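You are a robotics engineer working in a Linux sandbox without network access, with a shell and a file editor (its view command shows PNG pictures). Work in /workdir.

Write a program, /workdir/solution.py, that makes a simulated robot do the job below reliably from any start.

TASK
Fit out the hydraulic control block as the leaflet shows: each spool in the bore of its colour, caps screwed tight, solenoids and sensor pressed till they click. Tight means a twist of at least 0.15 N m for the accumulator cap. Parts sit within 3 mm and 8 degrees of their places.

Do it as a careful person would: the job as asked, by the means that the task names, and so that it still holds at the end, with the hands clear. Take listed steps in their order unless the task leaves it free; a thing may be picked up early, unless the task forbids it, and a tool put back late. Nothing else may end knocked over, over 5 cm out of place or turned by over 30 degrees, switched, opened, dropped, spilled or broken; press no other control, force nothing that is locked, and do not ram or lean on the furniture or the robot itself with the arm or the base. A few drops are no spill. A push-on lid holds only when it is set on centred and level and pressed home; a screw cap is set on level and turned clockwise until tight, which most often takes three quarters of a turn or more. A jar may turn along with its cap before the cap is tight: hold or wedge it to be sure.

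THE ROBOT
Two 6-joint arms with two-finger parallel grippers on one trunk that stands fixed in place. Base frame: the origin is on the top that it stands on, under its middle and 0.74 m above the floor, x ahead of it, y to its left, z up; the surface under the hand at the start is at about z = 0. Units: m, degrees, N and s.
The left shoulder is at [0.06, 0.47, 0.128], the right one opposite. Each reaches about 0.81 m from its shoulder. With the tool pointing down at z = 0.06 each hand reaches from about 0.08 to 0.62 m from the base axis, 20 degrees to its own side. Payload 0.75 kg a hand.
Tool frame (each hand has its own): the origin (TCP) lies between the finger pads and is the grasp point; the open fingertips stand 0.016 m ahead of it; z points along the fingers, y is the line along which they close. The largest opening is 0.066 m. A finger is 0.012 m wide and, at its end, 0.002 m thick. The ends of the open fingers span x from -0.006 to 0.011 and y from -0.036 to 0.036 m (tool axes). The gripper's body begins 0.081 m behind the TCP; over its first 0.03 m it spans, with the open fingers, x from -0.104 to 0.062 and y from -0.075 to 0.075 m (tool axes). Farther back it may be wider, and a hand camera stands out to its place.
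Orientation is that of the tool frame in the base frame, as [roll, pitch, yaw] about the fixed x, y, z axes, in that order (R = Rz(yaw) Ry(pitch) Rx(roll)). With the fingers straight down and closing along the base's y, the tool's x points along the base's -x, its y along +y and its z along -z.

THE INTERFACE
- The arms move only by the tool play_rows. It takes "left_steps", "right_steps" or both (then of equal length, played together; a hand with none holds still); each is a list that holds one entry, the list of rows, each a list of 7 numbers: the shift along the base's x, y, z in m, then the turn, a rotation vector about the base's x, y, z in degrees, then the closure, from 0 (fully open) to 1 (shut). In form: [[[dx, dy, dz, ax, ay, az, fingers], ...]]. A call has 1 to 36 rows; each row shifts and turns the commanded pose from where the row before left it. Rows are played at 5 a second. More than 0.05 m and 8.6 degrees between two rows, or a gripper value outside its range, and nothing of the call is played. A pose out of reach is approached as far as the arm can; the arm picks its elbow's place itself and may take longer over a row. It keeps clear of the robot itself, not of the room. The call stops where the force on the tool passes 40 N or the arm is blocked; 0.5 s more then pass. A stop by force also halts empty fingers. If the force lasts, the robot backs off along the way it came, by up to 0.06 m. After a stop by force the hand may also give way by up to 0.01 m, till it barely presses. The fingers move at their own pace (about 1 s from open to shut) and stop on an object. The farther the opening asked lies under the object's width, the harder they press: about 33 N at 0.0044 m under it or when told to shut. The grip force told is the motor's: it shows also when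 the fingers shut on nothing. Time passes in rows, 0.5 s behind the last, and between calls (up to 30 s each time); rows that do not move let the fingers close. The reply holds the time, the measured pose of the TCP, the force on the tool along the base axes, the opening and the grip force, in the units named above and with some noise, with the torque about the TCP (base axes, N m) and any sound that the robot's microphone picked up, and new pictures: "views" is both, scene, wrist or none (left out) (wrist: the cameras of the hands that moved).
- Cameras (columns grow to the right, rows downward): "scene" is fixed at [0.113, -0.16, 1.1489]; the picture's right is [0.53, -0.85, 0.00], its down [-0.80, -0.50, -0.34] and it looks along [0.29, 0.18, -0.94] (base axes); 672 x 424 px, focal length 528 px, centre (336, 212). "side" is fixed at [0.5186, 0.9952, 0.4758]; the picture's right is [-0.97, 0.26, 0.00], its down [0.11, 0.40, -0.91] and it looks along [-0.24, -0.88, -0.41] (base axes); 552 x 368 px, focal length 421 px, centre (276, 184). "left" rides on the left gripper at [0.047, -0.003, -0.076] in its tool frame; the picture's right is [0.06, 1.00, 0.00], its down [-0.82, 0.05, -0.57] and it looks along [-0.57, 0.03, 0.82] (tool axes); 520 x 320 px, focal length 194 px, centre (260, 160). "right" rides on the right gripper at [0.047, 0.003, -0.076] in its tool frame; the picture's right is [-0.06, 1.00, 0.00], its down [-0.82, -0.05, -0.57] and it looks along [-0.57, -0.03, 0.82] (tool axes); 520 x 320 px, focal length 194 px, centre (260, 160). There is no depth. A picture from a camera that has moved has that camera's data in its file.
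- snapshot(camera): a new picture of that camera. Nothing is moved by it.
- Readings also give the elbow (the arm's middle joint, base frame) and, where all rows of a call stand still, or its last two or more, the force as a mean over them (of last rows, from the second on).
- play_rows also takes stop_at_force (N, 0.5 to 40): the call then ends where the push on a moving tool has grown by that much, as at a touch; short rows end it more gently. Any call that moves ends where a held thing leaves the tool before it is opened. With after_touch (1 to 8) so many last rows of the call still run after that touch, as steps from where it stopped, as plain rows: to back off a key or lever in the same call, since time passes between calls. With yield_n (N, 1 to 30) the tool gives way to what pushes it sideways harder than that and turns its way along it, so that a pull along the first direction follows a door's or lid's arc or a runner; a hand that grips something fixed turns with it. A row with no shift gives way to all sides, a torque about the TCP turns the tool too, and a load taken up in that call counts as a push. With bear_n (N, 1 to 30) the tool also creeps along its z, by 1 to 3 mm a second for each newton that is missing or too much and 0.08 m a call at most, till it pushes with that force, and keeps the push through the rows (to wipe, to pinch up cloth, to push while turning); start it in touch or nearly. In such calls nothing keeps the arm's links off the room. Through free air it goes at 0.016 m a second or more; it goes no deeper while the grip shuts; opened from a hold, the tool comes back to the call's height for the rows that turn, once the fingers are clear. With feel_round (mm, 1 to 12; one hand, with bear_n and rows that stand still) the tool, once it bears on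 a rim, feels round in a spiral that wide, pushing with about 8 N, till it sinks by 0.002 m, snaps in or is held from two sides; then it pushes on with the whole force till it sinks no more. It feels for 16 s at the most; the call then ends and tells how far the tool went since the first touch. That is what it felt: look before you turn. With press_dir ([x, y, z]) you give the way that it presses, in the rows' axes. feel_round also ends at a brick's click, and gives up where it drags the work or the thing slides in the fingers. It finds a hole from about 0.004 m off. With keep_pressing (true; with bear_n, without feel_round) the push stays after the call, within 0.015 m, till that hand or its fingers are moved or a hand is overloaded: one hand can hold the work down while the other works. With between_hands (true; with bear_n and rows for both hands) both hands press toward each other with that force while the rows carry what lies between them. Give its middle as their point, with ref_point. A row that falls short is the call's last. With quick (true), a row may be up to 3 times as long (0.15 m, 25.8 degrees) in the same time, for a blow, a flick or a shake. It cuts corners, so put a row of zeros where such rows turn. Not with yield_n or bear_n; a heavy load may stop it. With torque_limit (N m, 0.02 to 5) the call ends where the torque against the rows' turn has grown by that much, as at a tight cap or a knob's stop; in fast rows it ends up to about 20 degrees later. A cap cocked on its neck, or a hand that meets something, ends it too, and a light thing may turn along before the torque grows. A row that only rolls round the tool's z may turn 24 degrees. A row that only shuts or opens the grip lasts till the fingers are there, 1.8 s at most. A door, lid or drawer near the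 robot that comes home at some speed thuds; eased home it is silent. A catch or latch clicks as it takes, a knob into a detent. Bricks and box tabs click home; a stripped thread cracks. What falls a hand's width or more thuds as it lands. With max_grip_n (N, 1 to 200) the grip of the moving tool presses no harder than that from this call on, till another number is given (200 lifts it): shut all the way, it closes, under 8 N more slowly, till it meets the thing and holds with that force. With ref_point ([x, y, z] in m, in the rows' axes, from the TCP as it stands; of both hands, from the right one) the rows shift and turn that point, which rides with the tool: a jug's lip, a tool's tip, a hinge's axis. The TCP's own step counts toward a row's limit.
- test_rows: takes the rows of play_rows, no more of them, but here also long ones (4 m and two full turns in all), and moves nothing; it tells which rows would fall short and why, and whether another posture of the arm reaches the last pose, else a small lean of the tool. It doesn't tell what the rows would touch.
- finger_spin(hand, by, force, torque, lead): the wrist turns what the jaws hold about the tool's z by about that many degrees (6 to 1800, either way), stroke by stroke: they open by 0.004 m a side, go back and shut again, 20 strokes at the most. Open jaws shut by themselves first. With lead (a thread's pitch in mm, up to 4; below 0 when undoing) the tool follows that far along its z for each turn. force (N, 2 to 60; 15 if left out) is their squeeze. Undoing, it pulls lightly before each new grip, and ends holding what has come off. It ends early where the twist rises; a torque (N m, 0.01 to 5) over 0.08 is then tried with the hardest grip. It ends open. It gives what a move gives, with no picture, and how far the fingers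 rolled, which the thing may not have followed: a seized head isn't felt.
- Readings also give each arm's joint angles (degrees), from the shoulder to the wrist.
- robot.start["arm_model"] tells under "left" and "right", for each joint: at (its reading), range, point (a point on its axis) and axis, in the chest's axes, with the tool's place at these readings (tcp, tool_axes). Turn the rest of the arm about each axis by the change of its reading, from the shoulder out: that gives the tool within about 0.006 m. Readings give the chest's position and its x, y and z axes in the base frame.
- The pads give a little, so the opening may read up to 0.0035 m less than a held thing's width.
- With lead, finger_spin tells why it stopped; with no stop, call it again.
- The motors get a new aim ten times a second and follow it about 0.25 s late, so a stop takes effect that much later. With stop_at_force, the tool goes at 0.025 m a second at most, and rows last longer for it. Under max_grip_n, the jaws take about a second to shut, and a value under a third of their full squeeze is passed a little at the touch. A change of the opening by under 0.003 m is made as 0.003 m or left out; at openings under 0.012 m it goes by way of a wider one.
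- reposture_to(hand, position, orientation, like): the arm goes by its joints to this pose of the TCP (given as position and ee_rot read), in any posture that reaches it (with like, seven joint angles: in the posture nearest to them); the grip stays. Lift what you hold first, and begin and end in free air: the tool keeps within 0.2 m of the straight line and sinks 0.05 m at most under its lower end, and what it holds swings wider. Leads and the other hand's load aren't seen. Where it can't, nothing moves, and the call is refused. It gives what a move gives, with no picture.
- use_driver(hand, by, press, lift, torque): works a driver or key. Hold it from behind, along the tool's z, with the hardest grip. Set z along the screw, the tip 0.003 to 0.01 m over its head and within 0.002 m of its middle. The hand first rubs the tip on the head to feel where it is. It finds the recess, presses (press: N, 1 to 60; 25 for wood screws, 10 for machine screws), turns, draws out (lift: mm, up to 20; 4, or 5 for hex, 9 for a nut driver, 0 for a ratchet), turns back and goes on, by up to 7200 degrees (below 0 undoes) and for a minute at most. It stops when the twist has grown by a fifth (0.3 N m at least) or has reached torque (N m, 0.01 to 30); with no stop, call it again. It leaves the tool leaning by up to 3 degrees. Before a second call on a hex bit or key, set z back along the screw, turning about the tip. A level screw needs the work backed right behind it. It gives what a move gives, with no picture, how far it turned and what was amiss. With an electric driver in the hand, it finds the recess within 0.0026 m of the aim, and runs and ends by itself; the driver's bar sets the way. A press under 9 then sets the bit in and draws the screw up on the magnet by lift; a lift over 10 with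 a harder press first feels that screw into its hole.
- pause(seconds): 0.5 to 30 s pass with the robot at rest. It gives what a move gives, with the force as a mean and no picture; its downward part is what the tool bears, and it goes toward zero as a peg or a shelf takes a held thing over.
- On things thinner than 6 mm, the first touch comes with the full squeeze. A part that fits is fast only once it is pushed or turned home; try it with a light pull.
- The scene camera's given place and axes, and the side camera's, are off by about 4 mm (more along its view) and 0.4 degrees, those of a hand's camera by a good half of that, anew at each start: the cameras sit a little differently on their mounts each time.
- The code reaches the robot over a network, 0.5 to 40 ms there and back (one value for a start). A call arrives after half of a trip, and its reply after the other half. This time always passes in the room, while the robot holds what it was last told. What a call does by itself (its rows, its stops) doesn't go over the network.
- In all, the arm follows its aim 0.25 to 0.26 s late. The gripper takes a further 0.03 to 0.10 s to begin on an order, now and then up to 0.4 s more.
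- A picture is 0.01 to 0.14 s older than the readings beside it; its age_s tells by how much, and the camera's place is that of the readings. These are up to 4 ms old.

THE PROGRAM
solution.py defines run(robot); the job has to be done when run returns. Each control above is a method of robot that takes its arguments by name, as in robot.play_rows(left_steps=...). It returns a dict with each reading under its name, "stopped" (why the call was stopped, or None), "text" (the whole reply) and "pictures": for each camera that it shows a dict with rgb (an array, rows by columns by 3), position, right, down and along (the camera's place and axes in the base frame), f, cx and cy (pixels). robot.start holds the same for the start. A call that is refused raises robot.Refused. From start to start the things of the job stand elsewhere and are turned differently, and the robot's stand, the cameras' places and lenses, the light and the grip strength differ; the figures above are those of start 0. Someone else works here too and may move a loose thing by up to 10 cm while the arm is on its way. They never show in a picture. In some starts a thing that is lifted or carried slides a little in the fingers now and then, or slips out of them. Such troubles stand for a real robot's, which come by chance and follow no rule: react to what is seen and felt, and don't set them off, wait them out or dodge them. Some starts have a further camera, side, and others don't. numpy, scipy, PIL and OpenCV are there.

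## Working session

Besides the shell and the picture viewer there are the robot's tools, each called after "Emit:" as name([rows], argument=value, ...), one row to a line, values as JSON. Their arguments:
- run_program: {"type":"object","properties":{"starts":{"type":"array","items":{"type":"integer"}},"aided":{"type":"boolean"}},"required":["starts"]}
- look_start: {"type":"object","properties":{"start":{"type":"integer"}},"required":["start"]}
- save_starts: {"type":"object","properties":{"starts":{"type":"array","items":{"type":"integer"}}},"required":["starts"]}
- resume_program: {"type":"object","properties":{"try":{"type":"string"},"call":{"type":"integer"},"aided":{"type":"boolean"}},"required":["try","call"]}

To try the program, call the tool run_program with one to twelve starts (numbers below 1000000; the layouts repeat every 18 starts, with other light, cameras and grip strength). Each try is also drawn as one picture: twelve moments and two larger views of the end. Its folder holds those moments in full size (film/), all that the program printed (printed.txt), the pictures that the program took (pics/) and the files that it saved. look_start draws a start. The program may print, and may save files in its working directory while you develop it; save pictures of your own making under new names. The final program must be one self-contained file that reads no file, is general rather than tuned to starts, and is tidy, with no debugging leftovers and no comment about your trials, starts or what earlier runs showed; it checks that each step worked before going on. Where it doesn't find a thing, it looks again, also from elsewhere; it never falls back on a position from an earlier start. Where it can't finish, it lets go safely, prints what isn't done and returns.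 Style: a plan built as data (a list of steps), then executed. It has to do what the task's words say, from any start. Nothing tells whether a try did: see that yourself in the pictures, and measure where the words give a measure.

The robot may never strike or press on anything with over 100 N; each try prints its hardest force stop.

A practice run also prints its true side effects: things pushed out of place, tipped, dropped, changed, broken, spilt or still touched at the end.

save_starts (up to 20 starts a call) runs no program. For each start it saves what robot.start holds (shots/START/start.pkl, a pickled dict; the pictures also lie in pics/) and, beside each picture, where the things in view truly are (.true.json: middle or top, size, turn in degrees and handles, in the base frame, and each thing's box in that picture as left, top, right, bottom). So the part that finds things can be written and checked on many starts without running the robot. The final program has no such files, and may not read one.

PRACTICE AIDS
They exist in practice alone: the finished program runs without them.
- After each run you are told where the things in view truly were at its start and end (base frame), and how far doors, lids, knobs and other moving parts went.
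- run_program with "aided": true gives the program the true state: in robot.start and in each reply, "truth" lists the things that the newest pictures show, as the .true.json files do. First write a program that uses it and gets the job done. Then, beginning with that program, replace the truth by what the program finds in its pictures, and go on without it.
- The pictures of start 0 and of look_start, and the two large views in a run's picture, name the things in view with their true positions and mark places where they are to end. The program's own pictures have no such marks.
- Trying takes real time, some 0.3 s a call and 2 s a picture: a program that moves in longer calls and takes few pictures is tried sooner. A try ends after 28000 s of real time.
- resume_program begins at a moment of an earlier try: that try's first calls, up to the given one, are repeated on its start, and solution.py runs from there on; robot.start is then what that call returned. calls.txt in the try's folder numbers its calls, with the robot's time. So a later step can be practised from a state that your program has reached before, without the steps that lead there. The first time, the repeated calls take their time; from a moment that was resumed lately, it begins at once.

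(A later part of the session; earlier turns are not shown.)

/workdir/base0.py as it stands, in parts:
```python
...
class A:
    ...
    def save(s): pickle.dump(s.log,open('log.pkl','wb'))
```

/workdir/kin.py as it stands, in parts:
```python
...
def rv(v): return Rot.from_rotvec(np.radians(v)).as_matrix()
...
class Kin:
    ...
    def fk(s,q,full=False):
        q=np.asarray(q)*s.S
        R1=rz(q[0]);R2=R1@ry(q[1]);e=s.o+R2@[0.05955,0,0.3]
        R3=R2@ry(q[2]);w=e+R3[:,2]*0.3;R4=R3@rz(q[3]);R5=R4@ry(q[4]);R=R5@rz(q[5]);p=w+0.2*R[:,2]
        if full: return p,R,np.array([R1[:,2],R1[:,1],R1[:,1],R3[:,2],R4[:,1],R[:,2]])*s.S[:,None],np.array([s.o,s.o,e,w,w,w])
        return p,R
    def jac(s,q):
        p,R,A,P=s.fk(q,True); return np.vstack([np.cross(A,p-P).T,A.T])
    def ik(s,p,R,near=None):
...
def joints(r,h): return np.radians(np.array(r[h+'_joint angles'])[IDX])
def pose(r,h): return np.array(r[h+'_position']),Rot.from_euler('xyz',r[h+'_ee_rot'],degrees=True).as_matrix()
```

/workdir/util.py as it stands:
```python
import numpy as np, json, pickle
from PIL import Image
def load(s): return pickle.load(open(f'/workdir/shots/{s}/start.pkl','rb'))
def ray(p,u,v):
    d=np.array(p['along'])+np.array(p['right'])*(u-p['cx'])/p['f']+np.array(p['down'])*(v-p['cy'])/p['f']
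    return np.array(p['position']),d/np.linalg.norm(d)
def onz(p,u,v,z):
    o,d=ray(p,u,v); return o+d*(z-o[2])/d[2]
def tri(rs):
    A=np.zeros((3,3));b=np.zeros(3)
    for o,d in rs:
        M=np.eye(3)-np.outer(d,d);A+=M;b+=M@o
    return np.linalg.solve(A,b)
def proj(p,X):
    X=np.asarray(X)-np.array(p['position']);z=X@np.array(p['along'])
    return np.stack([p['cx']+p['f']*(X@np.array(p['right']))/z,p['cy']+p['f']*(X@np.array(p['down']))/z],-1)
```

```bash
cd /workdir; python3 -c "
import matplotlib" ; python3 -c "
import pickle
from kin import *
np.set_printoptions(precision=2,suppress=True,linewidth=200)
L=pickle.load(open('runs/003_start0/log.pkl','rb'))
k=Kin('left')
for j in range(6):
  rs=[r for t,r in L if t=='j%d'%j]
  E=np.array([np.degrees(k.ik(*pose(r,'left'))-k.ik(*r['cmd'])) for r in rs])
  print(j,E[:,j]); print('   others',E[0],E[-1])
for t,r in L:
  if t=='pause': print(np.degrees(k.ik(*pose(r,'left'))-k.ik(*r['cmd'])),r['left_ft_force'])
prev=None
for t,r in L:
  if t=='cal':
    h=r['hand'];k=Kin(h);qc=k.ik(*r['cmd']);q=k.ik(*pose(r,h));tau=k.jac(q).T@np.r_[r[h+'_ft_force'],r[h+'_ft_torque']]
    if prev is not None and L.index((t,r)) if 0 else prev is not None: print(h[0],np.degrees(qc-prev).round(0),np.degrees(q-qc),tau)
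    prev=qc
" | awk 'NR<=30 || (NR>=47 && NR<=58)'
```

```text
0 [-0.29 -0.03 -0.04  0.06  0.28 -0.05 -0.05  0.13  0.21 -0.02 -0.12 -0.09 -0.24 -0.16 -0.35 -0.11 -0.32  0.32]
   others [-0.29  0.31 -0.4   0.07  0.16 -0.1 ] [ 0.32  0.17  0.05 -0.    0.2  -0.08]
1 [-0.98 -0.62 -0.32 -0.03  0.26  0.55  0.81  1.    1.03  0.72  0.39  0.11 -0.2  -0.51 -0.81 -0.94 -0.94  1.08]
   others [ 0.19 -0.98  0.1   0.    0.15  0.18] [-0.03  1.08  0.21  0.07  0.19 -0.04]
2 [-0.18  0.12  0.44  0.56  0.47  0.43  0.54  0.47  0.31  0.07 -0.15  0.06 -0.18  0.04 -0.04 -0.23 -0.33  0.52]
   others [ 0.02  1.01 -0.18  0.    0.14 -0.02] [-0.02  0.67  0.52 -0.    0.09 -0.03]
3 [-0.08  0.22  0.51  0.32  0.12  0.35  0.08  0.45  0.26 -0.04 -0.13 -0.14 -0.23 -0.1  -0.33 -0.21 -0.15  0.21]
   others [-0.02  0.62  0.31 -0.08 -0.01 -0.07] [0.   0.42 0.12 0.21 0.24 0.09]
4 [-0.37  0.01 -0.01  0.31  0.37  0.43  0.44  0.49  0.49 -0.1  -0.25 -0.32 -0.18 -0.22 -0.17 -0.3  -0.11  0.65]
   others [ 0.01  0.35  0.21  0.22 -0.37  0.08] [-0.09  0.26  0.08  0.    0.65  0.01]
5 [-0.17  0.17 -0.19  0.2   0.21  0.24 -0.01  0.    0.29 -0.01 -0.31 -0.15 -0.44 -0.35 -0.33 -0.15 -0.03  0.05]
   others [-0.08  0.22  0.08 -0.06  0.19 -0.17] [-0.04 -0.    0.31  0.14  0.12  0.05]
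[-0.06  0.04  0.14  0.14  0.24  0.02] [-0.3, 0.1, -0.2]
[-0.11  0.03  0.11  0.21  0.21 -0.13] [-0.5, 0.5, -0.6]
[-0.1   0.01  0.1   0.14  0.17 -0.11] [-1.4, 0.5, -0.6]
l [-18. -16.  11.  19. -18. -52.] [-0.1   1.37  0.16  0.69 -0.38 -0.74] [ 0.39  0.18 -2.01 -0.05 -1.21  0.02]
l [ 16.  31. -51. -10.  41.  35.] [-0.14 -0.58  1.37  0.08 -0.97 -0.19] [-1.17  1.21  2.88  0.13  2.25 -0.04]
l [ -6. -46.  66.  14. -18. -20.] [-0.64  0.98 -0.69  0.62  0.16 -1.16] [ 0.    0.29 -1.62 -0.11 -1.23 -0.02]
l [ 13.  17. -21.   5.  -7. -24.] [-0.59 -0.3   0.33  0.85  0.43 -0.85] [-0.22  0.52  2.55 -0.05  1.67 -0.04]
l [-26. -24.  20.   3.   2.  -8.] [-0.02  0.54  0.27  0.65 -0.25 -0.52] [ 0.4   0.19 -1.71  0.13 -1.27  0.02]
l [  7.  32. -22.   1.  -5.  -3.] [-0.82 -0.96  1.25  1.35 -0.04 -1.23] [-0.11  0.29  2.01 -0.1   1.35 -0.03]
l [  4. -11.  -2.   5.  19. -18.] [-0.83  1.46  0.26  1.26  0.54 -0.77] [ 0.1   1.77  1.2  -0.08 -0.12 -0.02]
l [  3.  13. -12. -12.  -1.  47.] [-0.4  -0.81  1.08  0.49 -0.62 -0.79] [ 0.19  0.59  2.33  0.23  1.42 -0.01]
l [  2.   6.  -5. -20.  -7.  26.] [-0.27 -0.8   1.21  0.23 -0.46 -0.44] [-0.44  0.27  1.17  0.14  0.92  0.04]
l [ -4.   7. -21.  18.  25. -11.] [ 0.14 -0.63  1.01 -0.12 -0.63  0.02] [-0.25  0.93  2.89  0.07  2.24  0.02]
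l [  6. -20.  31.   9.  -3.  -7.] [-0.37  1.31 -0.13 -0.17 -0.    0.13] [ 0.15  0.   -2.38  0.01 -1.7   0.04]
l [ -1.  10.  -0.  -2. -20. -25.] [-0.15 -0.57  0.49  0.86  0.43 -0.62] [0.37 0.78 2.43 0.21 1.58 0.05]
l [ -5.  14. -39.   1.  33.  11.] [ 0.   -0.57  0.85  0.23 -0.6  -0.53] [-0.15  1.27  2.8  -0.09  2.15  0.03]
l [-17. -37.  65.   6. -44. -40.] [-0.45  0.44  0.05  0.85  1.01 -1.08] [ 0.27 -0.04 -2.21  0.14 -1.29 -0.02]
l [ 11.   3. -14.   0.  13.  -2.] [-0.96 -0.94  0.37  1.12  0.74 -0.87] [-0.17  0.49  2.29 -0.18  1.25  0.02]
r [ 11.  -7.   9.  13. -28. -20.] [-0.63  1.68 -0.31  1.3   1.2  -0.76] [-0.54  0.53 -1.54 -0.08 -1.21 -0.04]
r [  6.  11. -26. -10.  24.  15.] [-0.46 -0.46  0.46  1.33  0.29 -0.67] [-0.11  0.68  2.75 -0.11  2.03  0.  ]
r [  2. -26.  52. -40. -23.  82.] [-0.15  0.51  0.51  0.29 -0.75 -0.64] [ 0.69  0.34 -2.11 -0.18 -1.45  0.03]
r [-18.  16. -35.  43.   8. -85.] [-0.15 -0.59  0.55  1.22  0.34 -0.6 ] [ 0.84  0.99  2.83  0.08  1.66 -0.01]
r [  9.  20. -17. -12.  -2.  24.] [-0.46 -0.78  1.39  1.44 -0.51 -1.12] [-0.4   0.9   2.83  0.01  1.92  0.03]
r [ 12. -19.  14.  -4.  11.  12.] [-0.41  1.36  0.07  1.06  0.02 -0.57] [-0.08 -0.11 -2.52 -0.12 -2.04 -0.  ]
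r [  9.  -0.  13. -32.  -2.  61.] [-0.07 -0.84  0.62 -0.07 -0.58 -0.49] [ 0.38 -0.91 -1.2  -0.21 -0.58 -0.01]
r [ -6.  19. -39.  22.  16. -29.] [-0.01 -1.19  1.99  0.18 -1.21  0.01] [-0.85  1.55  3.34  0.12  2.45 -0.02]
r [-19. -30.  59.   2. -43. -23.] [-0.12  0.7   0.28  1.07  0.47 -1.11] [ 0.47  0.34 -1.88 -0.05 -1.14 -0.02]
r [ 13.  26. -43.  16.  41. -27.] [-0.38 -0.69  0.4   0.71  0.16 -0.27] [-0.13  1.25  3.17 -0.12  2.02  0.  ]
r [-15. -31.  43.  10. -38. -22.] [-0.27  0.84 -0.42  1.13  1.55 -1.04] [ 0.04  0.58 -1.48  0.05 -0.97 -0.02]
r [  5.  30. -41. -11.  29.  26.] [-0.46 -1.01  0.98  1.28  0.   -0.87] [-0.32  1.1   2.94 -0.02  1.86  0.02]Traceback (most recent call last):
  File "<string>", line 2, in <module>
    import matplotlib
ModuleNotFoundError: No module named 'matplotlib'
```

```bash
cd /workdir; python3 -c "
import pickle
from kin import *
np.set_printoptions(precision=2,suppress=True,linewidth=200)
L=pickle.load(open('runs/003_start0/log.pkl','rb'))
prev={}
tp=0
for t,r in L[1:]:
    h=r['hand'];k=Kin(h);qc=k.ik(*r['cmd']);q=k.ik(*pose(r,h));p,R=pose(r,h)
    if t=='cal' and h=='left' or t=='':
      print(h[0],'%.1f'%(r['time_s']-tp),np.degrees(qc).round(0),np.degrees(q-qc),(p-r['cmd'][0])*1e3,np.degrees(Rot.from_matrix(R@r['cmd'][1].T).as_rotvec()))
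    tp=r['time_s']
"
```

```text
r 1.4 [32. -8. 94.  0. 93. 32.] [-0.18  1.33 -1.2   0.36  0.82 -0.26] [ 3.1  2.2 -1.2] [-0.2  1.   0.1]
l 0.9 [45.  4. 90. -0. 86. 45.] [-0.07  0.33 -1.03  0.07  0.92 -0.17] [ 1.  -0.7  3.2] [ 0.1  0.2 -0.1]
l 1.9 [ 61.  19.  90. -33.  58.  75.] [-0.19 -0.87  0.97  0.13 -0.11 -0.28] [-1.09  4.55  1.6 ] [ 0.09  0.13 -0.06]
l 1.8 [ 44.   3. 101. -14.  41.  24.] [-0.1   1.37  0.16  0.69 -0.38 -0.74] [  0.55  -1.83 -12.35] [ 0.69  1.11 -0.41]
l 1.7 [ 60.  34.  50. -25.  81.  58.] [-0.14 -0.58  1.37  0.08 -0.97 -0.19] [ 0.23  1.37 -1.94] [-0.   -0.01 -0.44]
l 2.1 [ 54. -12. 115. -11.  63.  39.] [-0.64  0.98 -0.69  0.62  0.16 -1.16] [ 3.27 -1.23 -2.15] [ 0.32  0.64 -0.31]
l 2.0 [67.  5. 95. -6. 56. 15.] [-0.59 -0.3   0.33  0.85  0.43 -0.85] [ 0.94  3.91 -0.56] [0.29 0.65 0.  ]
l 2.1 [ 41. -19. 115.  -3.  58.   7.] [-0.02  0.54  0.27  0.65 -0.25 -0.52] [-0.74 -1.76 -4.78] [ 0.06  0.71 -0.38]
l 2.0 [48. 14. 93. -2. 52.  4.] [-0.82 -0.96  1.25  1.35 -0.04 -1.23] [-1.69  6.55  0.29] [-0.38  0.81  0.05]
l 1.5 [ 52.   3.  91.   3.  72. -14.] [-0.83  1.46  0.26  1.26  0.54 -0.77] [  1.05   1.76 -12.45] [1.05 2.23 0.16]
l 2.1 [54. 16. 80. -9. 71. 34.] [-0.4  -0.81  1.08  0.49 -0.62 -0.79] [-0.41  3.47  0.57] [-0.37  0.12 -0.4 ]
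l 1.8 [ 56.  22.  74. -28.  64.  59.] [-0.27 -0.8   1.21  0.23 -0.46 -0.44] [-0.95  4.15 -0.22] [ 0.1   0.2  -0.29]
l 1.5 [ 52.  29.  53. -10.  89.  48.] [ 0.14 -0.63  1.01 -0.12 -0.63  0.02] [-1.52  0.55  0.35] [-0.11 -0.25 -0.22]
l 1.8 [58.  9. 84. -1. 85. 41.] [-0.37  1.31 -0.13 -0.17 -0.    0.13] [ 3.84  0.02 -8.73] [1.09 0.48 0.49]
l 1.7 [57. 19. 84. -3. 66. 16.] [-0.15 -0.57  0.49  0.86  0.43 -0.62] [-3.21  2.44  1.52] [-0.06  0.8  -0.24]
l 1.5 [52. 33. 45. -2. 99. 27.] [ 0.   -0.57  0.85  0.23 -0.6  -0.53] [-1.1   0.11  0.69] [-0.35 -0.04 -0.6 ]
l 2.0 [ 35.  -4. 109.   4.  55. -13.] [-0.45  0.44  0.05  0.85  1.01 -1.08] [-2.32  2.15 -4.24] [ 0.4   1.44 -0.43]
l 1.5 [ 46.  -2.  95.   4.  68. -14.] [-0.96 -0.94  0.37  1.12  0.74 -0.87] [-1.25  5.85  3.89] [-0.52  0.68  0.15]
l 1.5 [44. 13. 85.  0. 65. -1.] [-0.34 -0.87  0.93  1.11  0.26 -1.21] [-4.35  3.19  1.27] [-0.33  0.75 -0.67]
l 2.2 [ 49.   2.  96. -22.  62.  50.] [-0.34  1.18 -0.26  0.54 -0.29 -1.01] [ 2.7  -1.76 -7.71] [ 0.62  0.8  -0.58]
l 1.7 [ 30.  -1. 122.  10.  21. -13.] [-0.65 -0.59 -0.16  3.72  0.88 -3.98] [-0.78  0.28  4.53] [-0.78  0.24 -0.71]
l 2.1 [ 46.  20.  71.   6.  57. -11.] [-0.42 -0.73  1.16  0.93 -0.08 -0.56] [-1.94  4.08 -0.66] [-0.23  0.66 -0.02]
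l 1.8 [ 53.  19.  71.   2.  80. -12.] [-0.68  0.31  0.38  1.14  0.22 -0.71] [ 0.5   2.35 -4.79] [ 0.09  1.34 -0.04]
l 2.7 [ 60.   8.  88. -26.  69.  63.] [-0.02  1.01  0.49 -0.1  -0.59 -0.41] [  0.91  -1.33 -10.4 ] [ 1.07  0.42 -0.61]
l 1.6 [ 64.  27.  64. -28.  76.  67.] [-0.02 -0.89  1.41 -0.02 -0.77 -0.08] [-1.27  2.48  0.28] [-0.09 -0.08 -0.41]
l 2.3 [ 39.   4. 104.   0.  69.  -4.] [-0.25  1.19 -0.61  0.79  0.43 -0.46] [ 0.65 -1.69 -4.81] [0.07 1.25 0.05]
l 1.7 [55.  8. 82. -3. 79. 16.] [-0.39 -0.34  0.04  0.69  0.27 -0.45] [-0.46  1.73  2.09] [-0.36  0.49 -0.04]
l 1.8 [ 50.  -6. 114.  -9.  64.  46.] [-0.2   0.19  0.37  0.49  0.   -0.81] [-1.54  1.33 -3.39] [ 0.29  0.7  -0.43]
l 1.7 [48.  9. 84. -3. 75. 14.] [-0.05 -1.29  1.49  0.35 -0.77  0.07] [-3.72  2.86  1.63] [-0.66 -0.11  0.1 ]
l 1.6 [ 42.  -5. 106.   3.  65. -14.] [-0.19  0.87 -0.13  0.82  0.44 -0.31] [-0.98 -0.97 -5.15] [0.23 1.36 0.02]
l 2.1 [ 51.   6.  88. -11.  74.  45.] [-0.24 -0.79  0.83  0.23 -0.45 -0.54] [-1.02  2.8   1.17] [-0.31 -0.09 -0.35]
l 1.7 [ 55.  24.  67. -17.  60.  33.] [-0.08 -0.59  1.03  0.36 -0.09  0.19] [-2.39  2.89 -1.47] [-0.    0.55  0.23]
l 2.2 [32. -8. 94. -0. 93. 32.] [-0.14  1.06 -0.71 -0.12 -0.15 -0.24] [ 4.9 -1.7 -2.2] [ 0.2  0.1 -0.1]
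r 2.0 [32. -8. 94.  0. 93. 32.] [ 0.02  0.77 -0.86  0.19  0.21 -0.17] [2.7 2.6 0.2] [0.1 0.2 0.2]
```

```bash
cd /workdir; cat > mont.py <<'E'
from PIL import Image
import numpy as np
def mont(ims,cols,path='v/a.png',scale=1):
    ims=[Image.fromarray(i) if isinstance(i,np.ndarray) else (Image.open(i) if isinstance(i,str) else i) for i in ims]
    if scale!=1: ims=[i.resize((int(i.width*scale),int(i.height*scale)),Image.BICUBIC) for i in ims]
    w=max(i.width for i in ims);h=max(i.height for i in ims)
    W=Image.new('RGB',(w*cols,h*((len(ims)+cols-1)//cols)))
    for k,i in enumerate(ims): W.paste(i,(w*(k%cols),h*(k//cols)))
    W.save(path)
E
python3 -c "
import pickle
from mont import *
L=pickle.load(open('runs/003_start0/log.pkl','rb'))
C=[r['pictures'][r['hand']]['rgb'] for t,r in L if t=='cal']
mont(C[0:4]+C[30:32],2,scale=1.4)
"
```

```text
(no output)
```

View /workdir/v/a.png

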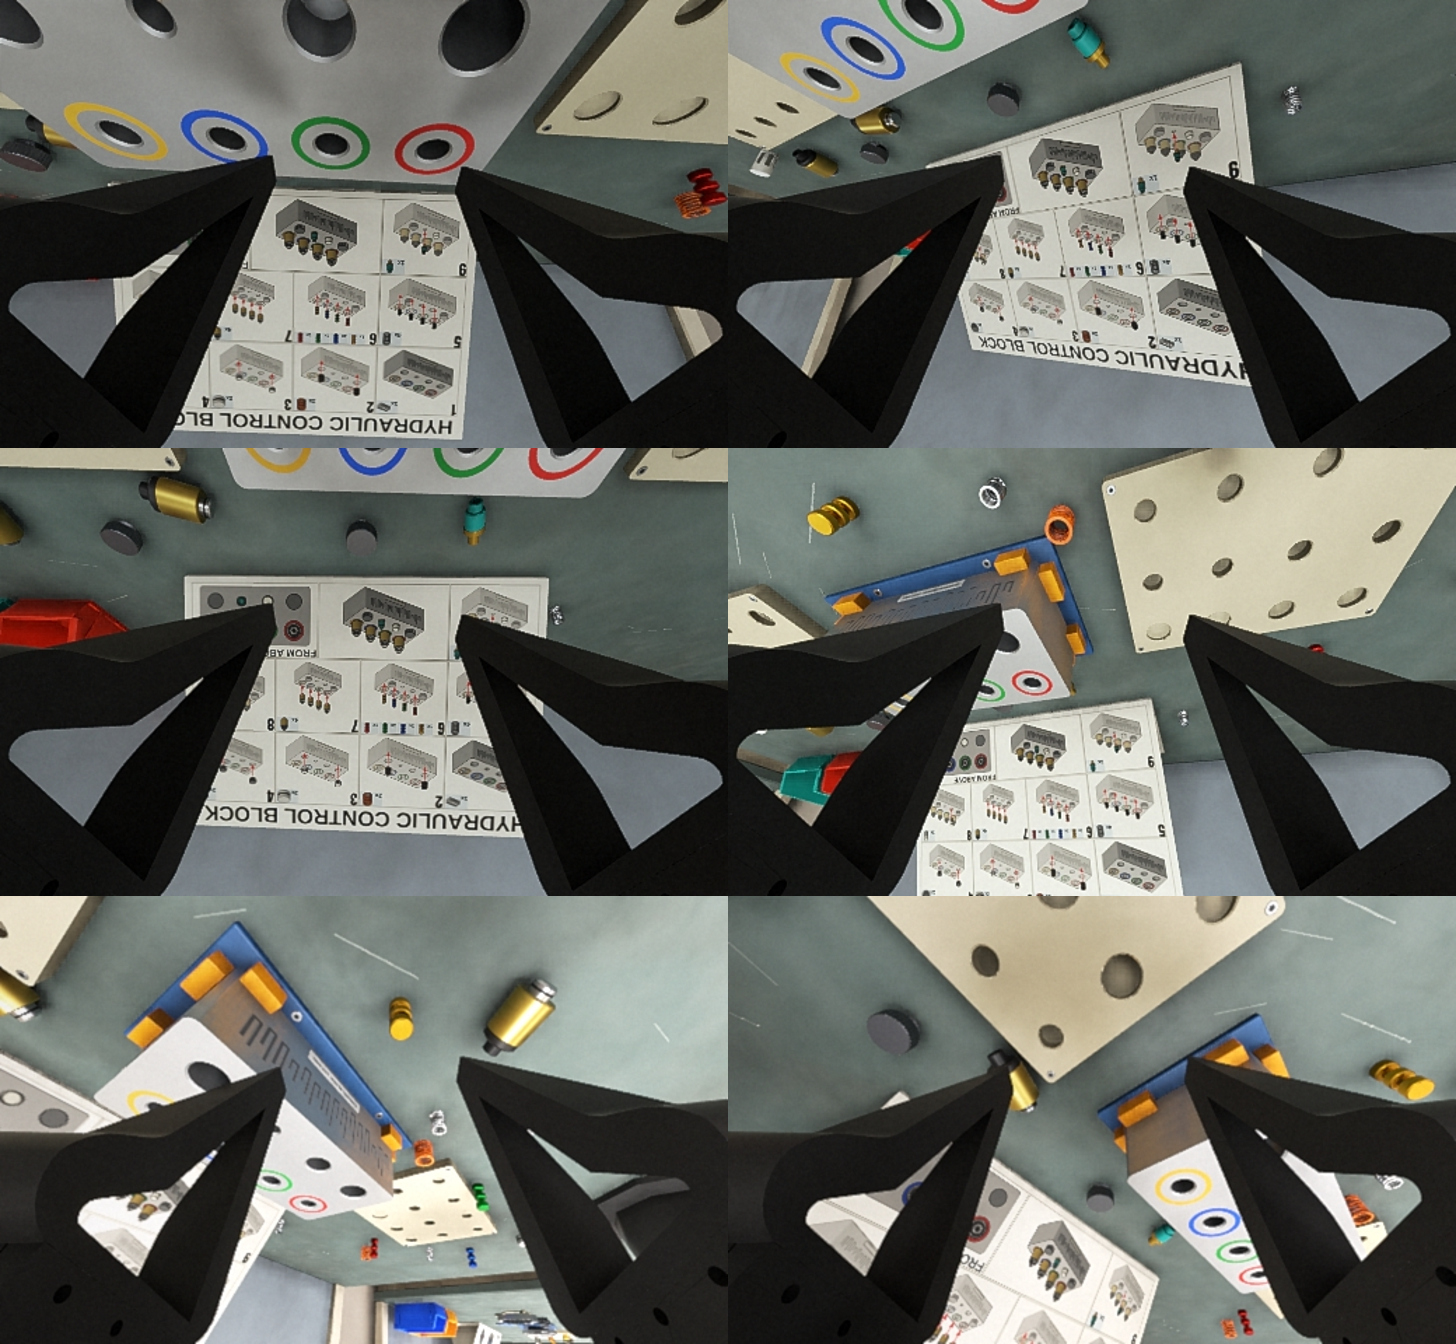

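```bash
cd /workdir; cat > sfm.py <<'E'
import pickle,cv2,sys,itertools
from kin import *
from scipy.optimize import least_squares
from scipy.sparse import lil_matrix
np.set_printoptions(precision=2,suppress=True,linewidth=200)
def cam(p): return np.array(p['position']),Rot.from_matrix(np.array([p['right'],p['down'],p['along']]).T).as_matrix()
def feats(C):
    masks={}
    for h in('left','right'):
        st=np.array([r['pictures'][h]['rgb'].max(2) for r in C if r['hand']==h])
        if len(st)==0: continue
        m=(np.percentile(st,70,axis=0)<75).astype(np.uint8); masks[h]=cv2.dilate(m,np.ones((11,11),np.uint8))==0
    sift=cv2.SIFT_create(contrastThreshold=0.02);F=[]
    for r in C:
        h=r['hand'];g=cv2.cvtColor(r['pictures'][h]['rgb'],cv2.COLOR_RGB2GRAY)
        g=cv2.resize(g,None,fx=2,fy=2,interpolation=cv2.INTER_CUBIC)
        kp,d=sift.detectAndCompute(g,cv2.resize(masks[h].astype(np.uint8),None,fx=2,fy=2,interpolation=0))
        uv=(np.array([k.pt for k in kp])-0.25+0.5)/2   # continuous coords, pixel centre at +0.5
        d=np.sqrt(d/d.sum(1,keepdims=True))
        F.append(((uv-[260,160])/194.3,d))
    return F
def run(C):
    F=feats(C);cams=[cam(r['pictures'][r['hand']]) for r in C]
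    par={}
    def find(a):
        while par.setdefault(a,a)!=a: a=par[a]
        return a
    for i,j in itertools.combinations(range(len(C)),2):
        D=F[i][1]@F[j][1].T;b=D.argmax(1);s=np.sort(D,1)[:,-2:];dist=np.sqrt(np.maximum(2-2*s,0))
        ok=(dist[:,1]<0.72*dist[:,0])&(D.argmax(0)[b]==np.arange(len(b)))
        a=np.nonzero(ok)[0];b=b[ok]
        if len(a)<20: continue
        E,m=cv2.findEssentialMat(F[i][0][a],F[j][0][b],np.eye(3),cv2.RANSAC,0.999,0.6/194)
        if m is None or m.sum()<18: continue
        for x,y in zip(a[m.ravel()>0],b[m.ravel()>0]): par[find((i,x))]=find((j,y))
    T={}
    for a in list(par): T.setdefault(find(a),[]).append(a)
    obs=[];X=[]
    for t in T.values():
        if len(t)<3 or len({i for i,_ in t})<len(t): continue
        A=np.zeros((3,3));b=np.zeros(3)
        for i,x in t:
            d=cams[i][1]@np.r_[F[i][0][x],1];d/=np.linalg.norm(d);M=np.eye(3)-np.outer(d,d);A+=M;b+=M@cams[i][0]
        P=np.linalg.solve(A+1e-9*np.eye(3),b)
        if not(-0.06<P[2]<0.35 and 0<P[0]<0.85) or min((cams[i][1].T@(P-cams[i][0]))[2] for i,x in t)<0.04: continue
        obs+=[(i,len(X),*F[i][0][x]) for i,x in t];X.append(P)
    obs=np.array(obs);X=np.array(X);n=len(C)
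    P=np.array([c[0] for c in cams]);R=np.array([c[1] for c in cams]);P0=P.copy();R0=R.copy()
    ci=obs[:,0].astype(int);pi=obs[:,1].astype(int)
    import scipy.sparse as sp, scipy.sparse.linalg as sl
    for it in range(40):
        sc=max(0.5,15*0.75**it)
        D=X[pi]-P[ci];Y=np.einsum('nji,nj->ni',R[ci],D);e=(Y[:,:2]/Y[:,2:]-obs[:,2:])*194.3
        w=1/(1+(e**2).sum(1)/sc**2)*(Y[:,2]>0.02)
        Jy=np.zeros((len(e),2,3));Jy[:,0,0]=Jy[:,1,1]=1/Y[:,2];Jy[:,:,2]=-Y[:,:2]/Y[:,2:]**2;Jy*=194.3*np.sqrt(w)[:,None,None]
        JX=np.einsum('nai,nji->naj',Jy,R[ci]);JR=np.cross(JX,D[:,None,:])
        V=np.concatenate([-JX,JR,JX],2);cols=np.concatenate([ci[:,None]*6+np.arange(6),6*n+pi[:,None]*3+np.arange(3)],1)
        J=sp.csr_matrix((V.ravel(),(np.repeat(np.arange(2*len(e)),9),np.repeat(cols,2,0).ravel())),shape=(2*len(e),6*n+3*len(X)))
        pw=np.r_[np.tile([1/0.05**2]*3+[1/0.3**2]*3,n),np.zeros(3*len(X))]
        pe=np.r_[np.c_[P-P0,Rot.from_matrix(R@R0.transpose(0,2,1)).as_rotvec()].ravel(),np.zeros(3*len(X))]
        H=J.T@J+sp.diags(pw+np.r_[np.zeros(6*n),np.ones(3*len(X))*100])
        d=-sl.spsolve(H.tocsc(),J.T@(e*np.sqrt(w)[:,None]).ravel()+pw*pe)
        dc=d[:6*n].reshape(n,6);P+=dc[:,:3];R=Rot.from_rotvec(dc[:,3:]).as_matrix()@R;X+=d[6*n:].reshape(-1,3)
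    en=np.linalg.norm(e,axis=1);good=en<1
    print(len(X),len(e),good.mean(),np.median(en))
    return dict(P=P,R=R,P0=P0,R0=R0,X=X,obs=obs,good=good,cnt=np.bincount(ci[good],minlength=n))
if __name__=='__main__':
    L=pickle.load(open(sys.argv[1]+'/log.pkl','rb'));C=[r for t,r in L if t=='cal']
    o=run(C);pickle.dump(o,open(sys.argv[1]+'/sfm.pkl','wb'))
    for i,r in enumerate(C):
        if i%2==0: print(r['hand'][0],o['cnt'][i],np.degrees(joints(r,r['hand'])).round(),(o['P'][i]-o['P0'][i])*1e3,np.degrees(Rot.from_matrix(o['R'][i]@o['R0'][i].T).as_rotvec()))
E
time python3 sfm.py runs/003_start0
```

```text
3729 22301 0.9052957266490292 0.207926014822283
l 548 [ 61.  18.  91. -33.  58.  75.] [ 3.07 -2.38  3.87] [ 0.93  2.13 -0.65]
l 506 [ 60.  33.  51. -25.  80.  58.] [-0.14 -1.32 -1.65] [ 0.8   2.32 -1.39]
l 140 [67.  5. 95. -5. 56. 14.] [ 8.18 -4.28  1.69] [ 0.95  2.26 -1.33]
l 364 [48. 13. 94. -0. 52.  3.] [  1.39 -10.29   4.33] [ 0.37  2.14 -1.13]
l 477 [54. 15. 81. -8. 71. 33.] [ 3.18 -7.02  0.74] [ 0.51  2.27 -1.31]
l 421 [ 53.  28.  55. -10.  88.  48.] [ 0.58 -5.23 -1.69] [ 0.49  2.34 -1.63]
l 210 [57. 18. 84. -2. 66. 15.] [ 3.8  -5.53  3.98] [ 0.64  2.4  -1.23]
l 447 [ 35.  -4. 110.   5.  56. -14.] [  4.68 -18.47   3.96] [-0.    1.99 -1.23]
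l 419 [44. 12. 86.  1. 66. -2.] [  0.79 -12.57   1.39] [ 0.23  2.14 -1.44]
l 370 [ 29.  -2. 121.  13.  22. -17.] [  2.63 -18.53   7.76] [ 0.09  1.64 -0.79]
l 186 [ 53.  19.  71.   3.  80. -13.] [ 0.7  -8.95 -0.68] [ 0.39  2.27 -1.61]
l 604 [ 64.  26.  65. -28.  76.  67.] [ 2.52 -0.1  -0.53] [ 0.9   2.3  -1.16]
l 483 [54.  8. 82. -2. 80. 16.] [ 5.48 -9.85 -1.56] [ 0.53  2.28 -1.55]
l 501 [48.  8. 86. -2. 75. 14.] [  3.76 -12.09  -0.37] [ 0.3   2.23 -1.46]
l 479 [ 51.   6.  89. -11.  73.  44.] [  4.9  -10.06  -0.32] [ 0.45  2.25 -1.31]
r 62 [68. 22. 79. -1. 68. 12.] [1.73 5.88 2.49] [-0.48 -4.07  2.66]
r 138 [ 55.  16.  88.  15.  50. -27.] [-3.71  6.33  0.45] [-1.28 -4.19  2.37]
r 427 [ 64.  -1. 114. -36.  49.  70.] [-4.84 11.89  3.44] [-1.77 -3.18  3.62]
r 252 [54. 34. 63. -3. 55.  9.] [-8.83  2.06  2.91] [-1.93 -4.    2.08]
r 344 [ 76.  14.  90. -40.  65.  82.] [-1.67  6.86  4.31] [-1.33 -3.6   2.86]
r 455 [ 51.   5. 110. -15.  40.  30.] [-8.44 11.21  2.51] [-2.11 -3.26  3.55]
r 265 [ 49.   0. 108.  11.  45. -19.] [-4.83 10.99 -0.85] [-1.88 -3.91  2.74]
r 301 [ 64.  25.  71. -20.  51.  34.] [-4.97  2.19  2.42] [-1.67 -4.22  2.11]
r 402 [ 63.  15.  80. -30.  69.  65.] [-6.26  5.63  0.08] [-2.07 -3.47  2.15]
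r 306 [ 53.   3. 113.  -2.  34.   6.] [-5.68 10.99  2.68] [-1.79 -3.62  3.5 ]
r 334 [ 47.  10. 103.  -3.  36.   6.] [-10.38   9.91   2.37] [-2.29 -3.45  3.24]
r 390 [ 58.   4.  98. -18.  50.  32.] [-5.7   8.33 -1.15] [-2.01 -3.94  2.57]
r 195 [61. 32. 56. -4. 62.  8.] [-4.29  0.62  0.52] [-1.44 -4.28  1.38]
r 275 [ 49.  33.  47.   5.  87. -16.] [-8.49  5.12 -2.96] [-1.73 -3.45  0.97]
r 332 [ 73.   6. 106. -36.  55.  75.] [-1.59  9.65  5.37] [-1.23 -3.36  3.59]
real	8m53.878s
user	11m13.685s
sys	0m17.067s
```

```bash
cd /workdir; cat > fit1.py <<'E'
import pickle,sys
from kin import *
from scipy.optimize import least_squares
np.set_printoptions(precision=2,suppress=True,linewidth=200)
L=pickle.load(open('runs/003_start0/log.pkl','rb'));C=[r for t,r in L if t=='cal'];o=pickle.load(open('runs/003_start0/sfm.pkl','rb'))
K={h:Kin(h) for h in('left','right')}
def grav(k,q):
    p,R,A,P=k.fk(q,True)
    ms=[(0.8,(P[1]+P[2])/2,1),(0.6,(P[2]+P[3])/2,2),(0.9,P[3]+0.1*R[:,2]-0.01*R[:,0],5)]
    return np.array([sum(A[j]@np.cross(c-P[j],[0,0,-9.81*m]) for m,c,l in ms if j<=l) for j in range(6)])
D=[]
for i,r in enumerate(C):
    if o['cnt'][i]<150: continue
    h=r['hand'];p,R=pose(r,h);k=K[h];q=k.ik(p,R);p,R=k.fk(q)
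    D.append((h,q,R.T@(o['P0'][i]-p),R.T@o['R0'][i],o['P'][i],o['R'][i],grav(k,q),k.ik(*r['cmd'])-q))
def fit(names,show=True):
    sizes=dict(off=6,ct=3,cr=3,flex=6,bt=3,br=3,dirn=6,scale=6)
    idx={};n=7
    for h in K:
        for a in names: idx[h,a]=slice(n,n+sizes[a]);n+=sizes[a]
    def res(x,raw=False):
        G=rv(x[:3]);out=[]
        for h,q,ct,cR,P,R,g,dq in D:
            f=lambda a:x[idx[h,a]] if a in names else np.zeros(sizes[a])
            p,T=K[h].fk(q+np.radians(f('off')+f('flex')*g+f('dirn')*np.degrees(dq)+f('scale')*(q-[0.9,0.2,1.5,0,1.1,0.4])))
            p=p+T@(ct+f('ct')*1e-3);T=T@cR@rv(f('cr'));B=rv(f('br'));p=B@(p-K[h].o)+K[h].o+f('bt')*1e-3;T=B@T
            Pg=G@(P-[0.35,0.05,0.2])*(1+x[6]*0.01)+[0.35,0.05,0.2]+x[3:6]*1e-3
            out.append(np.r_[(p-Pg)*1e3,np.degrees(Rot.from_matrix(T@(G@R).T).as_rotvec())])
        out=np.array(out)
        if raw: return out
        return np.r_[(out*[1,1,1,4,4,4]).ravel(),x*0.03]
    s=least_squares(res,np.zeros(n));e=res(s.x,True)
    print(names,'rms',e.std(0))
    if show:
        print('  gauge',s.x[:7])
        for k,v in idx.items(): print('  ',k,s.x[v])
fit(['off']);fit(['off','ct','cr']);fit(['off','ct','cr','flex']);fit(['off','ct','cr','flex','dirn']);fit(['off','ct','cr','flex','bt','br']);fit(['off','ct','cr','flex','scale'])
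E
time python3 fit1.py
```

```text
['off'] rms [0.82 0.41 0.57 0.05 0.05 0.05]
  gauge [-0.66 -0.4   1.88  2.69  6.44 -3.92  6.42]
   ('left', 'off') [-0.71  0.11  0.22  1.7   0.61 -0.44]
   ('right', 'off') [ 1.63 -0.04  0.39 -4.09 -0.96 -2.08]
['off', 'ct', 'cr'] rms [0.24 0.24 0.35 0.03 0.05 0.04]
  gauge [-0.81 -0.52  1.69  2.96  3.35 -1.9   6.35]
   ('left', 'off') [-0.54  0.01  0.02  1.68  0.7   0.2 ]
   ('left', 'ct') [-2.08 -0.85  0.84]
   ('left', 'cr') [ 0.04 -0.41  0.52]
   ('right', 'off') [ 1.54 -0.1   0.47 -4.17 -0.93  3.6 ]
   ('right', 'ct') [ 0.48 -6.04 -2.89]
   ('right', 'cr') [-0.03  3.1  -4.69]
['off', 'ct', 'cr', 'flex'] rms [0.24 0.24 0.32 0.04 0.05 0.04]
  gauge [-0.8  -0.51  1.7   3.15  3.47 -2.01  6.34]
   ('left', 'off') [-0.57  0.09  0.4   1.67  0.7  -0.45]
   ('left', 'ct') [-2.08 -1.34  0.76]
   ('left', 'cr') [ 0.04 -0.05  0.  ]
   ('left', 'flex') [ 0.   -0.01 -0.11  0.    0.01 -1.52]
   ('right', 'off') [ 1.54  0.05 -0.02 -4.2  -0.86  2.94]
   ('right', 'ct') [ 0.39 -5.47 -2.99]
   ('right', 'cr') [-0.03  2.75 -4.13]
   ('right', 'flex') [ 0.   -0.02  0.13  0.03 -0.28  1.73]
['off', 'ct', 'cr', 'flex', 'dirn'] rms [0.23 0.22 0.31 0.04 0.05 0.04]
  gauge [-0.8  -0.48  1.71  3.13  3.43 -2.39  6.38]
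   ('left', 'off') [-0.59  0.1   0.41  1.67  0.65  0.7 ]
   ('left', 'ct') [-1.85 -0.48  0.78]
   ('left', 'cr') [ 0.05 -0.72  0.91]
   ('left', 'flex') [ 0.   -0.   -0.1   0.01  0.03 -0.97]
   ('left', 'dirn') [ 0.02  0.01  0.04 -0.01  0.06 -0.02]
   ('right', 'off') [ 1.53  0.04  0.09 -4.17 -0.91  2.58]
   ('right', 'ct') [ 0.52 -5.17 -2.9 ]
   ('right', 'cr') [-0.02  2.54 -3.8 ]
   ('right', 'flex') [ 0.   -0.01  0.11 -0.02 -0.17  0.96]
   ('right', 'dirn') [ 0.    0.01  0.03  0.01  0.05 -0.03]
['off', 'ct', 'cr', 'flex', 'bt', 'br'] rms [0.21 0.23 0.31 0.03 0.05 0.04]
  gauge [-0.68 -0.93  1.65  1.84  1.95  0.13  6.3 ]
   ('left', 'off') [-0.29 -0.03  0.51  1.7   0.75 -0.03]
   ('left', 'ct') [-1.98 -0.72  0.55]
   ('left', 'cr') [ 0.07 -0.35  0.36]
   ('left', 'flex') [ 0.    0.   -0.12 -0.02 -0.    0.48]
   ('left', 'bt') [-0.26 -1.97  0.12]
   ('left', 'br') [ 0.12 -0.49  0.29]
   ('right', 'off') [ 0.73 -0.27  0.04 -4.21 -0.84  0.03]
   ('right', 'ct') [ 1.15 -3.53 -2.26]
   ('right', 'cr') [-0.06  1.1  -1.76]
   ('right', 'flex') [ 0.   -0.01  0.13 -0.03 -0.24  2.32]
   ('right', 'bt') [-1.59  0.02 -0.24]
   ('right', 'br') [-0.05 -0.28  0.72]
['off', 'ct', 'cr', 'flex', 'scale'] rms [0.23 0.22 0.32 0.04 0.05 0.04]
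  gauge [-0.83 -0.5   1.71  3.27  3.52 -2.46  6.55]
   ('left', 'off') [-0.59  0.27  0.29  1.7   0.58 -0.48]
   ('left', 'ct') [-2.03 -1.21  1.11]
   ('left', 'cr') [ 0.   -0.06 -0.01]
   ('left', 'flex') [ 0.   -0.04 -0.07  0.02  0.34  3.58]
   ('left', 'scale') [0.13 0.34 0.18 0.02 0.26 0.07]
   ('right', 'off') [ 1.52 -0.66  0.48 -4.2  -0.87  2.42]
   ('right', 'ct') [ 0.69 -5.14 -2.88]
   ('right', 'cr') [ 0.    2.45 -3.72]
   ('right', 'flex') [ 0.    0.1  -0.    0.31 -0.25  1.02]
   ('right', 'scale') [ 0.04 -0.48  0.09  0.28  0.03  0.03]
real	0m17.318s
user	0m22.165s
sys	0m0.092s
```

```bash
cd /workdir
python3 -c "
import json,glob,numpy as np,cv2
from util import *
img=np.full((1300,1400,3),255,np.uint8)
def px(p): return int(700-p[1]*1000*1.1),int(1000-p[0]*1000*1.1-100)
col={'spool':(0,0,255),'valve':(120,120,120),'accumulator s':(0,140,255),'piston':(255,0,0),'strainer':(255,0,255),'solenoid':(0,160,160)}
odd=[]
for s in range(18):
    seen={}
    for f in sorted(glob.glob(f'shots/{s}/pics/*.true.json')):
        for t in json.load(open(f))['things']: seen[(t['name'],tuple(t.get('centre',t.get('top',[]))))]=t
    P=np.array([t['centre'] for t in seen.values()]);D=np.linalg.norm(P[:,None,:2]-P[None,:,:2],axis=2)+np.eye(len(P))
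    print(s,'mind',D.min().round(3),end='; ')
    for t in seen.values():
        c=[v for k,v in col.items() if k in t['name']]
        if not c or abs(t['foot_top_z'][0])>0.001 or (t['tilt'] not in(0,90)) or (t['tilt']==90)!=('solenoid' in t['name']): odd.append((s,t))
        cv2.circle(img,px(t['centre']),5,c[0] if c else (0,0,0),-1)
for o in odd: print(o)
for y in(.47,-.47):
    for r in(0.1,0.2,0.3,0.58): cv2.circle(img,px([.06,y]),int(r*1100),(0,0,0),1)
for x in np.arange(0,0.8,0.1): cv2.line(img,px([x,-1]),px([x,1]),(200,200,200))
for y in np.arange(-.6,0.7,0.1): cv2.line(img,px([-1,y]),px([1,y]),(200,200,200))
cv2.imwrite('v/a.png',cv2.resize(img[100:950],None,fx=.7,fy=.7,interpolation=cv2.INTER_AREA))
"
```

```text
0 mind 0.05; 1 mind 0.056; 2 mind 0.058; 3 mind 0.039; 4 mind 0.057; 5 mind 0.046; 6 mind 0.038; 7 mind 0.035; 8 mind 0.043; 9 mind 0.039; 10 mind 0.056; 11 mind 0.051; 12 mind 0.04; 13 mind 0.043; 14 mind 0.05; 15 mind 0.048; 16 mind 0.045; 17 mind 0.045; (2, {'name': 'shift solenoid', 'centre': [0.356, -0.47, 0.014], 'size': [0.028, 0.028, 0.053], 'yaw': -108.0, 'tilt': 90, 'foot_top_z': [-0.003, 0.03], 'box': [378, 75, 391, 91]})
(4, {'name': 'shift solenoid', 'centre': [0.287, -0.191, 0.014], 'size': [0.028, 0.028, 0.053], 'yaw': 128.0, 'tilt': 90, 'foot_top_z': [-0.006, 0.034]})
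(5, {'name': 'shift solenoid', 'centre': [0.162, -0.217, 0.018], 'size': [0.028, 0.028, 0.053], 'yaw': -150.0, 'tilt': 109, 'foot_top_z': [-0.007, 0.042], 'box': [282, 254, 299, 258]})
(5, {'name': 'shift solenoid', 'centre': [0.266, -0.37, 0.018], 'size': [0.028, 0.028, 0.053], 'yaw': -100.0, 'tilt': 76, 'foot_top_z': [-0.003, 0.039], 'box': [354, 270, 369, 292]})
(5, {'name': 'shift solenoid', 'centre': [0.157, -0.168, 0.014], 'size': [0.028, 0.028, 0.053], 'yaw': -136.0, 'tilt': 90, 'foot_top_z': [-0.006, 0.033], 'box': [268, 252, 285, 256]})
(5, {'name': 'shift solenoid', 'centre': [0.321, -0.1, 0.014], 'size': [0.028, 0.028, 0.053], 'yaw': -119.0, 'tilt': 90, 'foot_top_z': [-0.006, 0.033], 'box': [316, 228, 336, 237]})
(5, {'name': 'accumulator cap', 'centre': [0.504, -0.28, 0.01], 'size': [0.03, 0.03, 0.02], 'yaw': -169.0, 'tilt': 0, 'foot_top_z': [0.0, 0.02], 'box': [420, 245, 434, 256]})
(6, {'name': 'shift solenoid', 'centre': [0.469, -0.03, 0.014], 'size': [0.028, 0.028, 0.053], 'yaw': 86.0, 'tilt': 89, 'foot_top_z': [-0.001, 0.029], 'box': [315, 184, 326, 199]})
(7, {'name': 'accumulator piston', 'centre': [0.277, 0.283, 0.012], 'size': [0.023, 0.023, 0.016], 'yaw': 100.0, 'tilt': 26, 'foot_top_z': [-0.001, 0.025], 'box': [231, 205, 242, 217]})
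(8, {'name': 'shift solenoid', 'centre': [0.256, -0.415, 0.014], 'size': [0.028, 0.028, 0.053], 'yaw': -94.0, 'tilt': 90, 'foot_top_z': [-0.003, 0.03], 'box': [191, 274, 225, 293]})
(9, {'name': 'shift solenoid', 'centre': [0.211, -0.238, 0.018], 'size': [0.028, 0.028, 0.053], 'yaw': -176.0, 'tilt': 76, 'foot_top_z': [-0.003, 0.039], 'box': [258, 234, 285, 250]})
(10, {'name': 'valve spring', 'centre': [0.326, 0.465, 0.016], 'size': [0.014, 0.014, 0.02], 'yaw': 99.0, 'tilt': 0, 'foot_top_z': [0.006, 0.026]})
(16, {'name': 'shift solenoid', 'centre': [0.479, -0.473, 0.017], 'size': [0.028, 0.028, 0.053], 'yaw': 21.0, 'tilt': 108, 'foot_top_z': [-0.007, 0.042], 'box': [396, 284, 434, 310]})
(17, {'name': 'shift solenoid', 'centre': [0.473, -0.359, 0.014], 'size': [0.028, 0.028, 0.053], 'yaw': -14.0, 'tilt': 90, 'foot_top_z': [-0.003, 0.03], 'box': [316, 306, 345, 337]})
```

View /workdir/v/a.png

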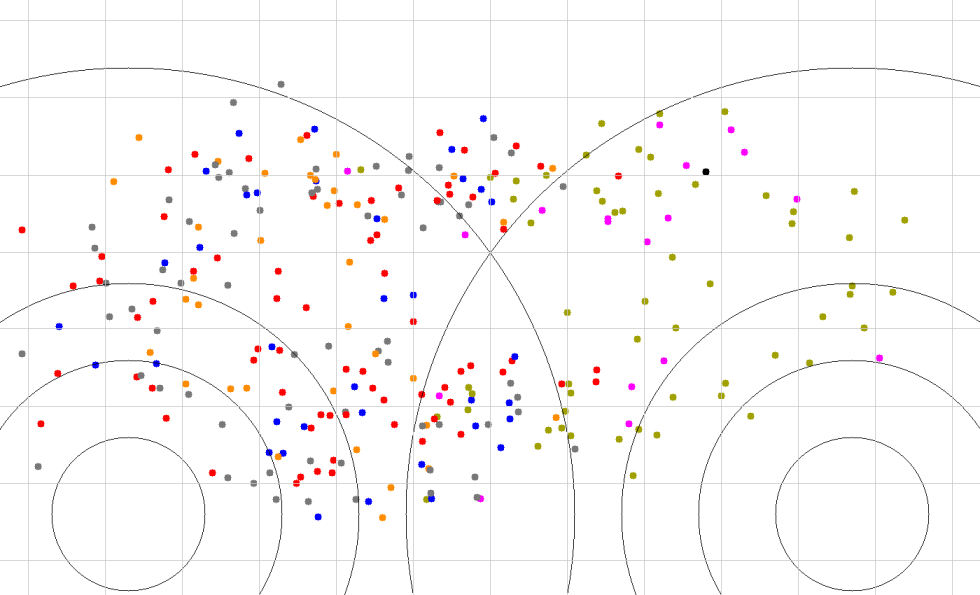

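```bash
cd /workdir; cat > fit2.py <<'E'
exec(open('fit1.py').read().split('def fit(')[0])
def model(x,h,q,ct,cR):
    y=x[7:19] if h=='left' else x[19:31]
    p,T=K[h].fk(q+np.radians(y[:6]));return p+T@(ct+y[6:9]*1e-3),T@cR@rv(y[9:12])
def res(x):
    G=rv(x[:3]);out=[]
    for h,q,ct,cR,P,R,g,dq in D:
        p,T=model(x,h,q,ct,cR);Pg=G@(P-[0.35,0.05,0.2])*(1+x[6]*0.01)+[0.35,0.05,0.2]+x[3:6]*1e-3
        out.append(np.r_[(p-Pg)*1e3/0.3,np.degrees(Rot.from_matrix(T@(G@R).T).as_rotvec())/0.05])
    pr=np.r_[[2]*6,[2.5]*3,[.25]*3]
    return np.r_[np.ravel(out),x[7:19]/pr,x[19:]/pr]
s=least_squares(res,np.zeros(31));x=s.x;print(x[:7],x[7:19],x[19:],sep='\n')
G=rv(x[:3]);cams=[]
for i,r in enumerate(C):
    Pg=G@(o['P'][i]-[0.35,0.05,0.2])*(1+x[6]*0.01)+[0.35,0.05,0.2]+x[3:6]*1e-3
    h=r['hand'];p,R=pose(r,h);q=K[h].ik(p,R);p,R=K[h].fk(q)
    cams.append((r['pictures'][h]['rgb'],*model(x,h,q,R.T@(o['P0'][i]-p),R.T@o['R0'][i]),h))
X=((o['X']-[0.35,0.05,0.2])*(1+x[6]*0.01))@G.T+[0.35,0.05,0.2]+x[3:6]*1e-3
pickle.dump((cams,X),open('cams003.pkl','wb'))
hh,e=np.histogram(X[:,2],np.arange(-0.01,0.11,0.002));print([(round(a*1e3),int(b)) for a,b in zip(e,hh) if b>12])
m=(abs(X[:,0]-0.37)<0.05)&(abs(X[:,1]-0.05)<0.09)&(X[:,2]>0.05);print(np.percentile(X[m,2],[10,25,50,75,90])*1e3)
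E
python3 fit2.py; cat > rect.py <<'E'
import pickle,cv2,numpy as np
from mont import *
cams,X=pickle.load(open('cams003.pkl','rb'))
def rect(c,z,x0,x1,y0,y1,res):
    im,P,R,h=c
    xs,ys=np.meshgrid(np.arange(x1,x0,-res),np.arange(y1,y0,-res),indexing='ij')
    Y=(np.stack([xs,ys,xs*0+z],-1)-P)@R
    u=Y[...,0]/Y[...,2]*194.3+259.5;v=Y[...,1]/Y[...,2]*194.3+159.5
    u[Y[...,2]<0.01]=-9
    return cv2.remap(im,u.astype('f4'),v.astype('f4'),cv2.INTER_CUBIC)
def med(z,*a):
    S=np.array([rect(c,z,*a) for c in cams]).astype('f4');S[(S.max(-1)<45)]=np.nan
    return np.nan_to_num(np.nanmedian(S,0)).astype('u1')
E
```

```text
[-0.81 -0.55  1.69  3.2   3.37 -1.75  6.35]
[-0.57  0.02 -0.02  1.66  0.72 -0.46 -2.15 -1.39  0.87  0.02 -0.04 -0.01]
[ 1.53 -0.09  0.45 -4.19 -0.91 -2.    0.5  -1.34 -2.9  -0.03 -0.12 -0.13]
[(-2, 19), (2, 16), (4, 22), (6, 29), (8, 34), (10, 45), (12, 59), (14, 61), (16, 47), (18, 77), (20, 53), (22, 48), (24, 45), (26, 26), (28, 37), (30, 29), (32, 27), (34, 31), (36, 19), (38, 24), (40, 27), (42, 29), (44, 40), (46, 31), (48, 28), (50, 32), (52, 32), (54, 36), (56, 25), (58, 32), (60, 30), (62, 22), (66, 21), (68, 18), (70, 24), (72, 34), (74, 53), (76, 41), (78, 42), (80, 50), (82, 56), (84, 49), (86, 35), (88, 27), (90, 20), (92, 13), (94, 14), (98, 14), (100, 18), (102, 14), (104, 16), (106, 25)]
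[ 65.79  73.97  76.01  86.63 131.49]
```

```bash
cd /workdir; python3 -W ignore -c "
from rect import *
for z in np.arange(0.071,0.080,0.001):
    S=np.array([rect(c,z,0.39,0.44,-0.04,0.16,0.0005) for c in cams]).astype('f4');S[(S.max(-1)<60)]=np.nan
    ch=(S[...,0]-S[...,2])/S.sum(-1)
    print(round(z,4),np.nanmean(np.minimum(abs(ch-np.nanmedian(ch,0)),0.1)).round(5))
mont([med(0.075,0.31,0.45,-0.06,0.17,0.0002)],1)
"
```

```text
0.071 0.02484
0.072 0.02404
0.073 0.02272
0.074 0.0205
0.075 0.01716
0.076 0.01424
0.077 0.01615
0.078 0.01857
0.079 0.01976
0.08 0.02024
```

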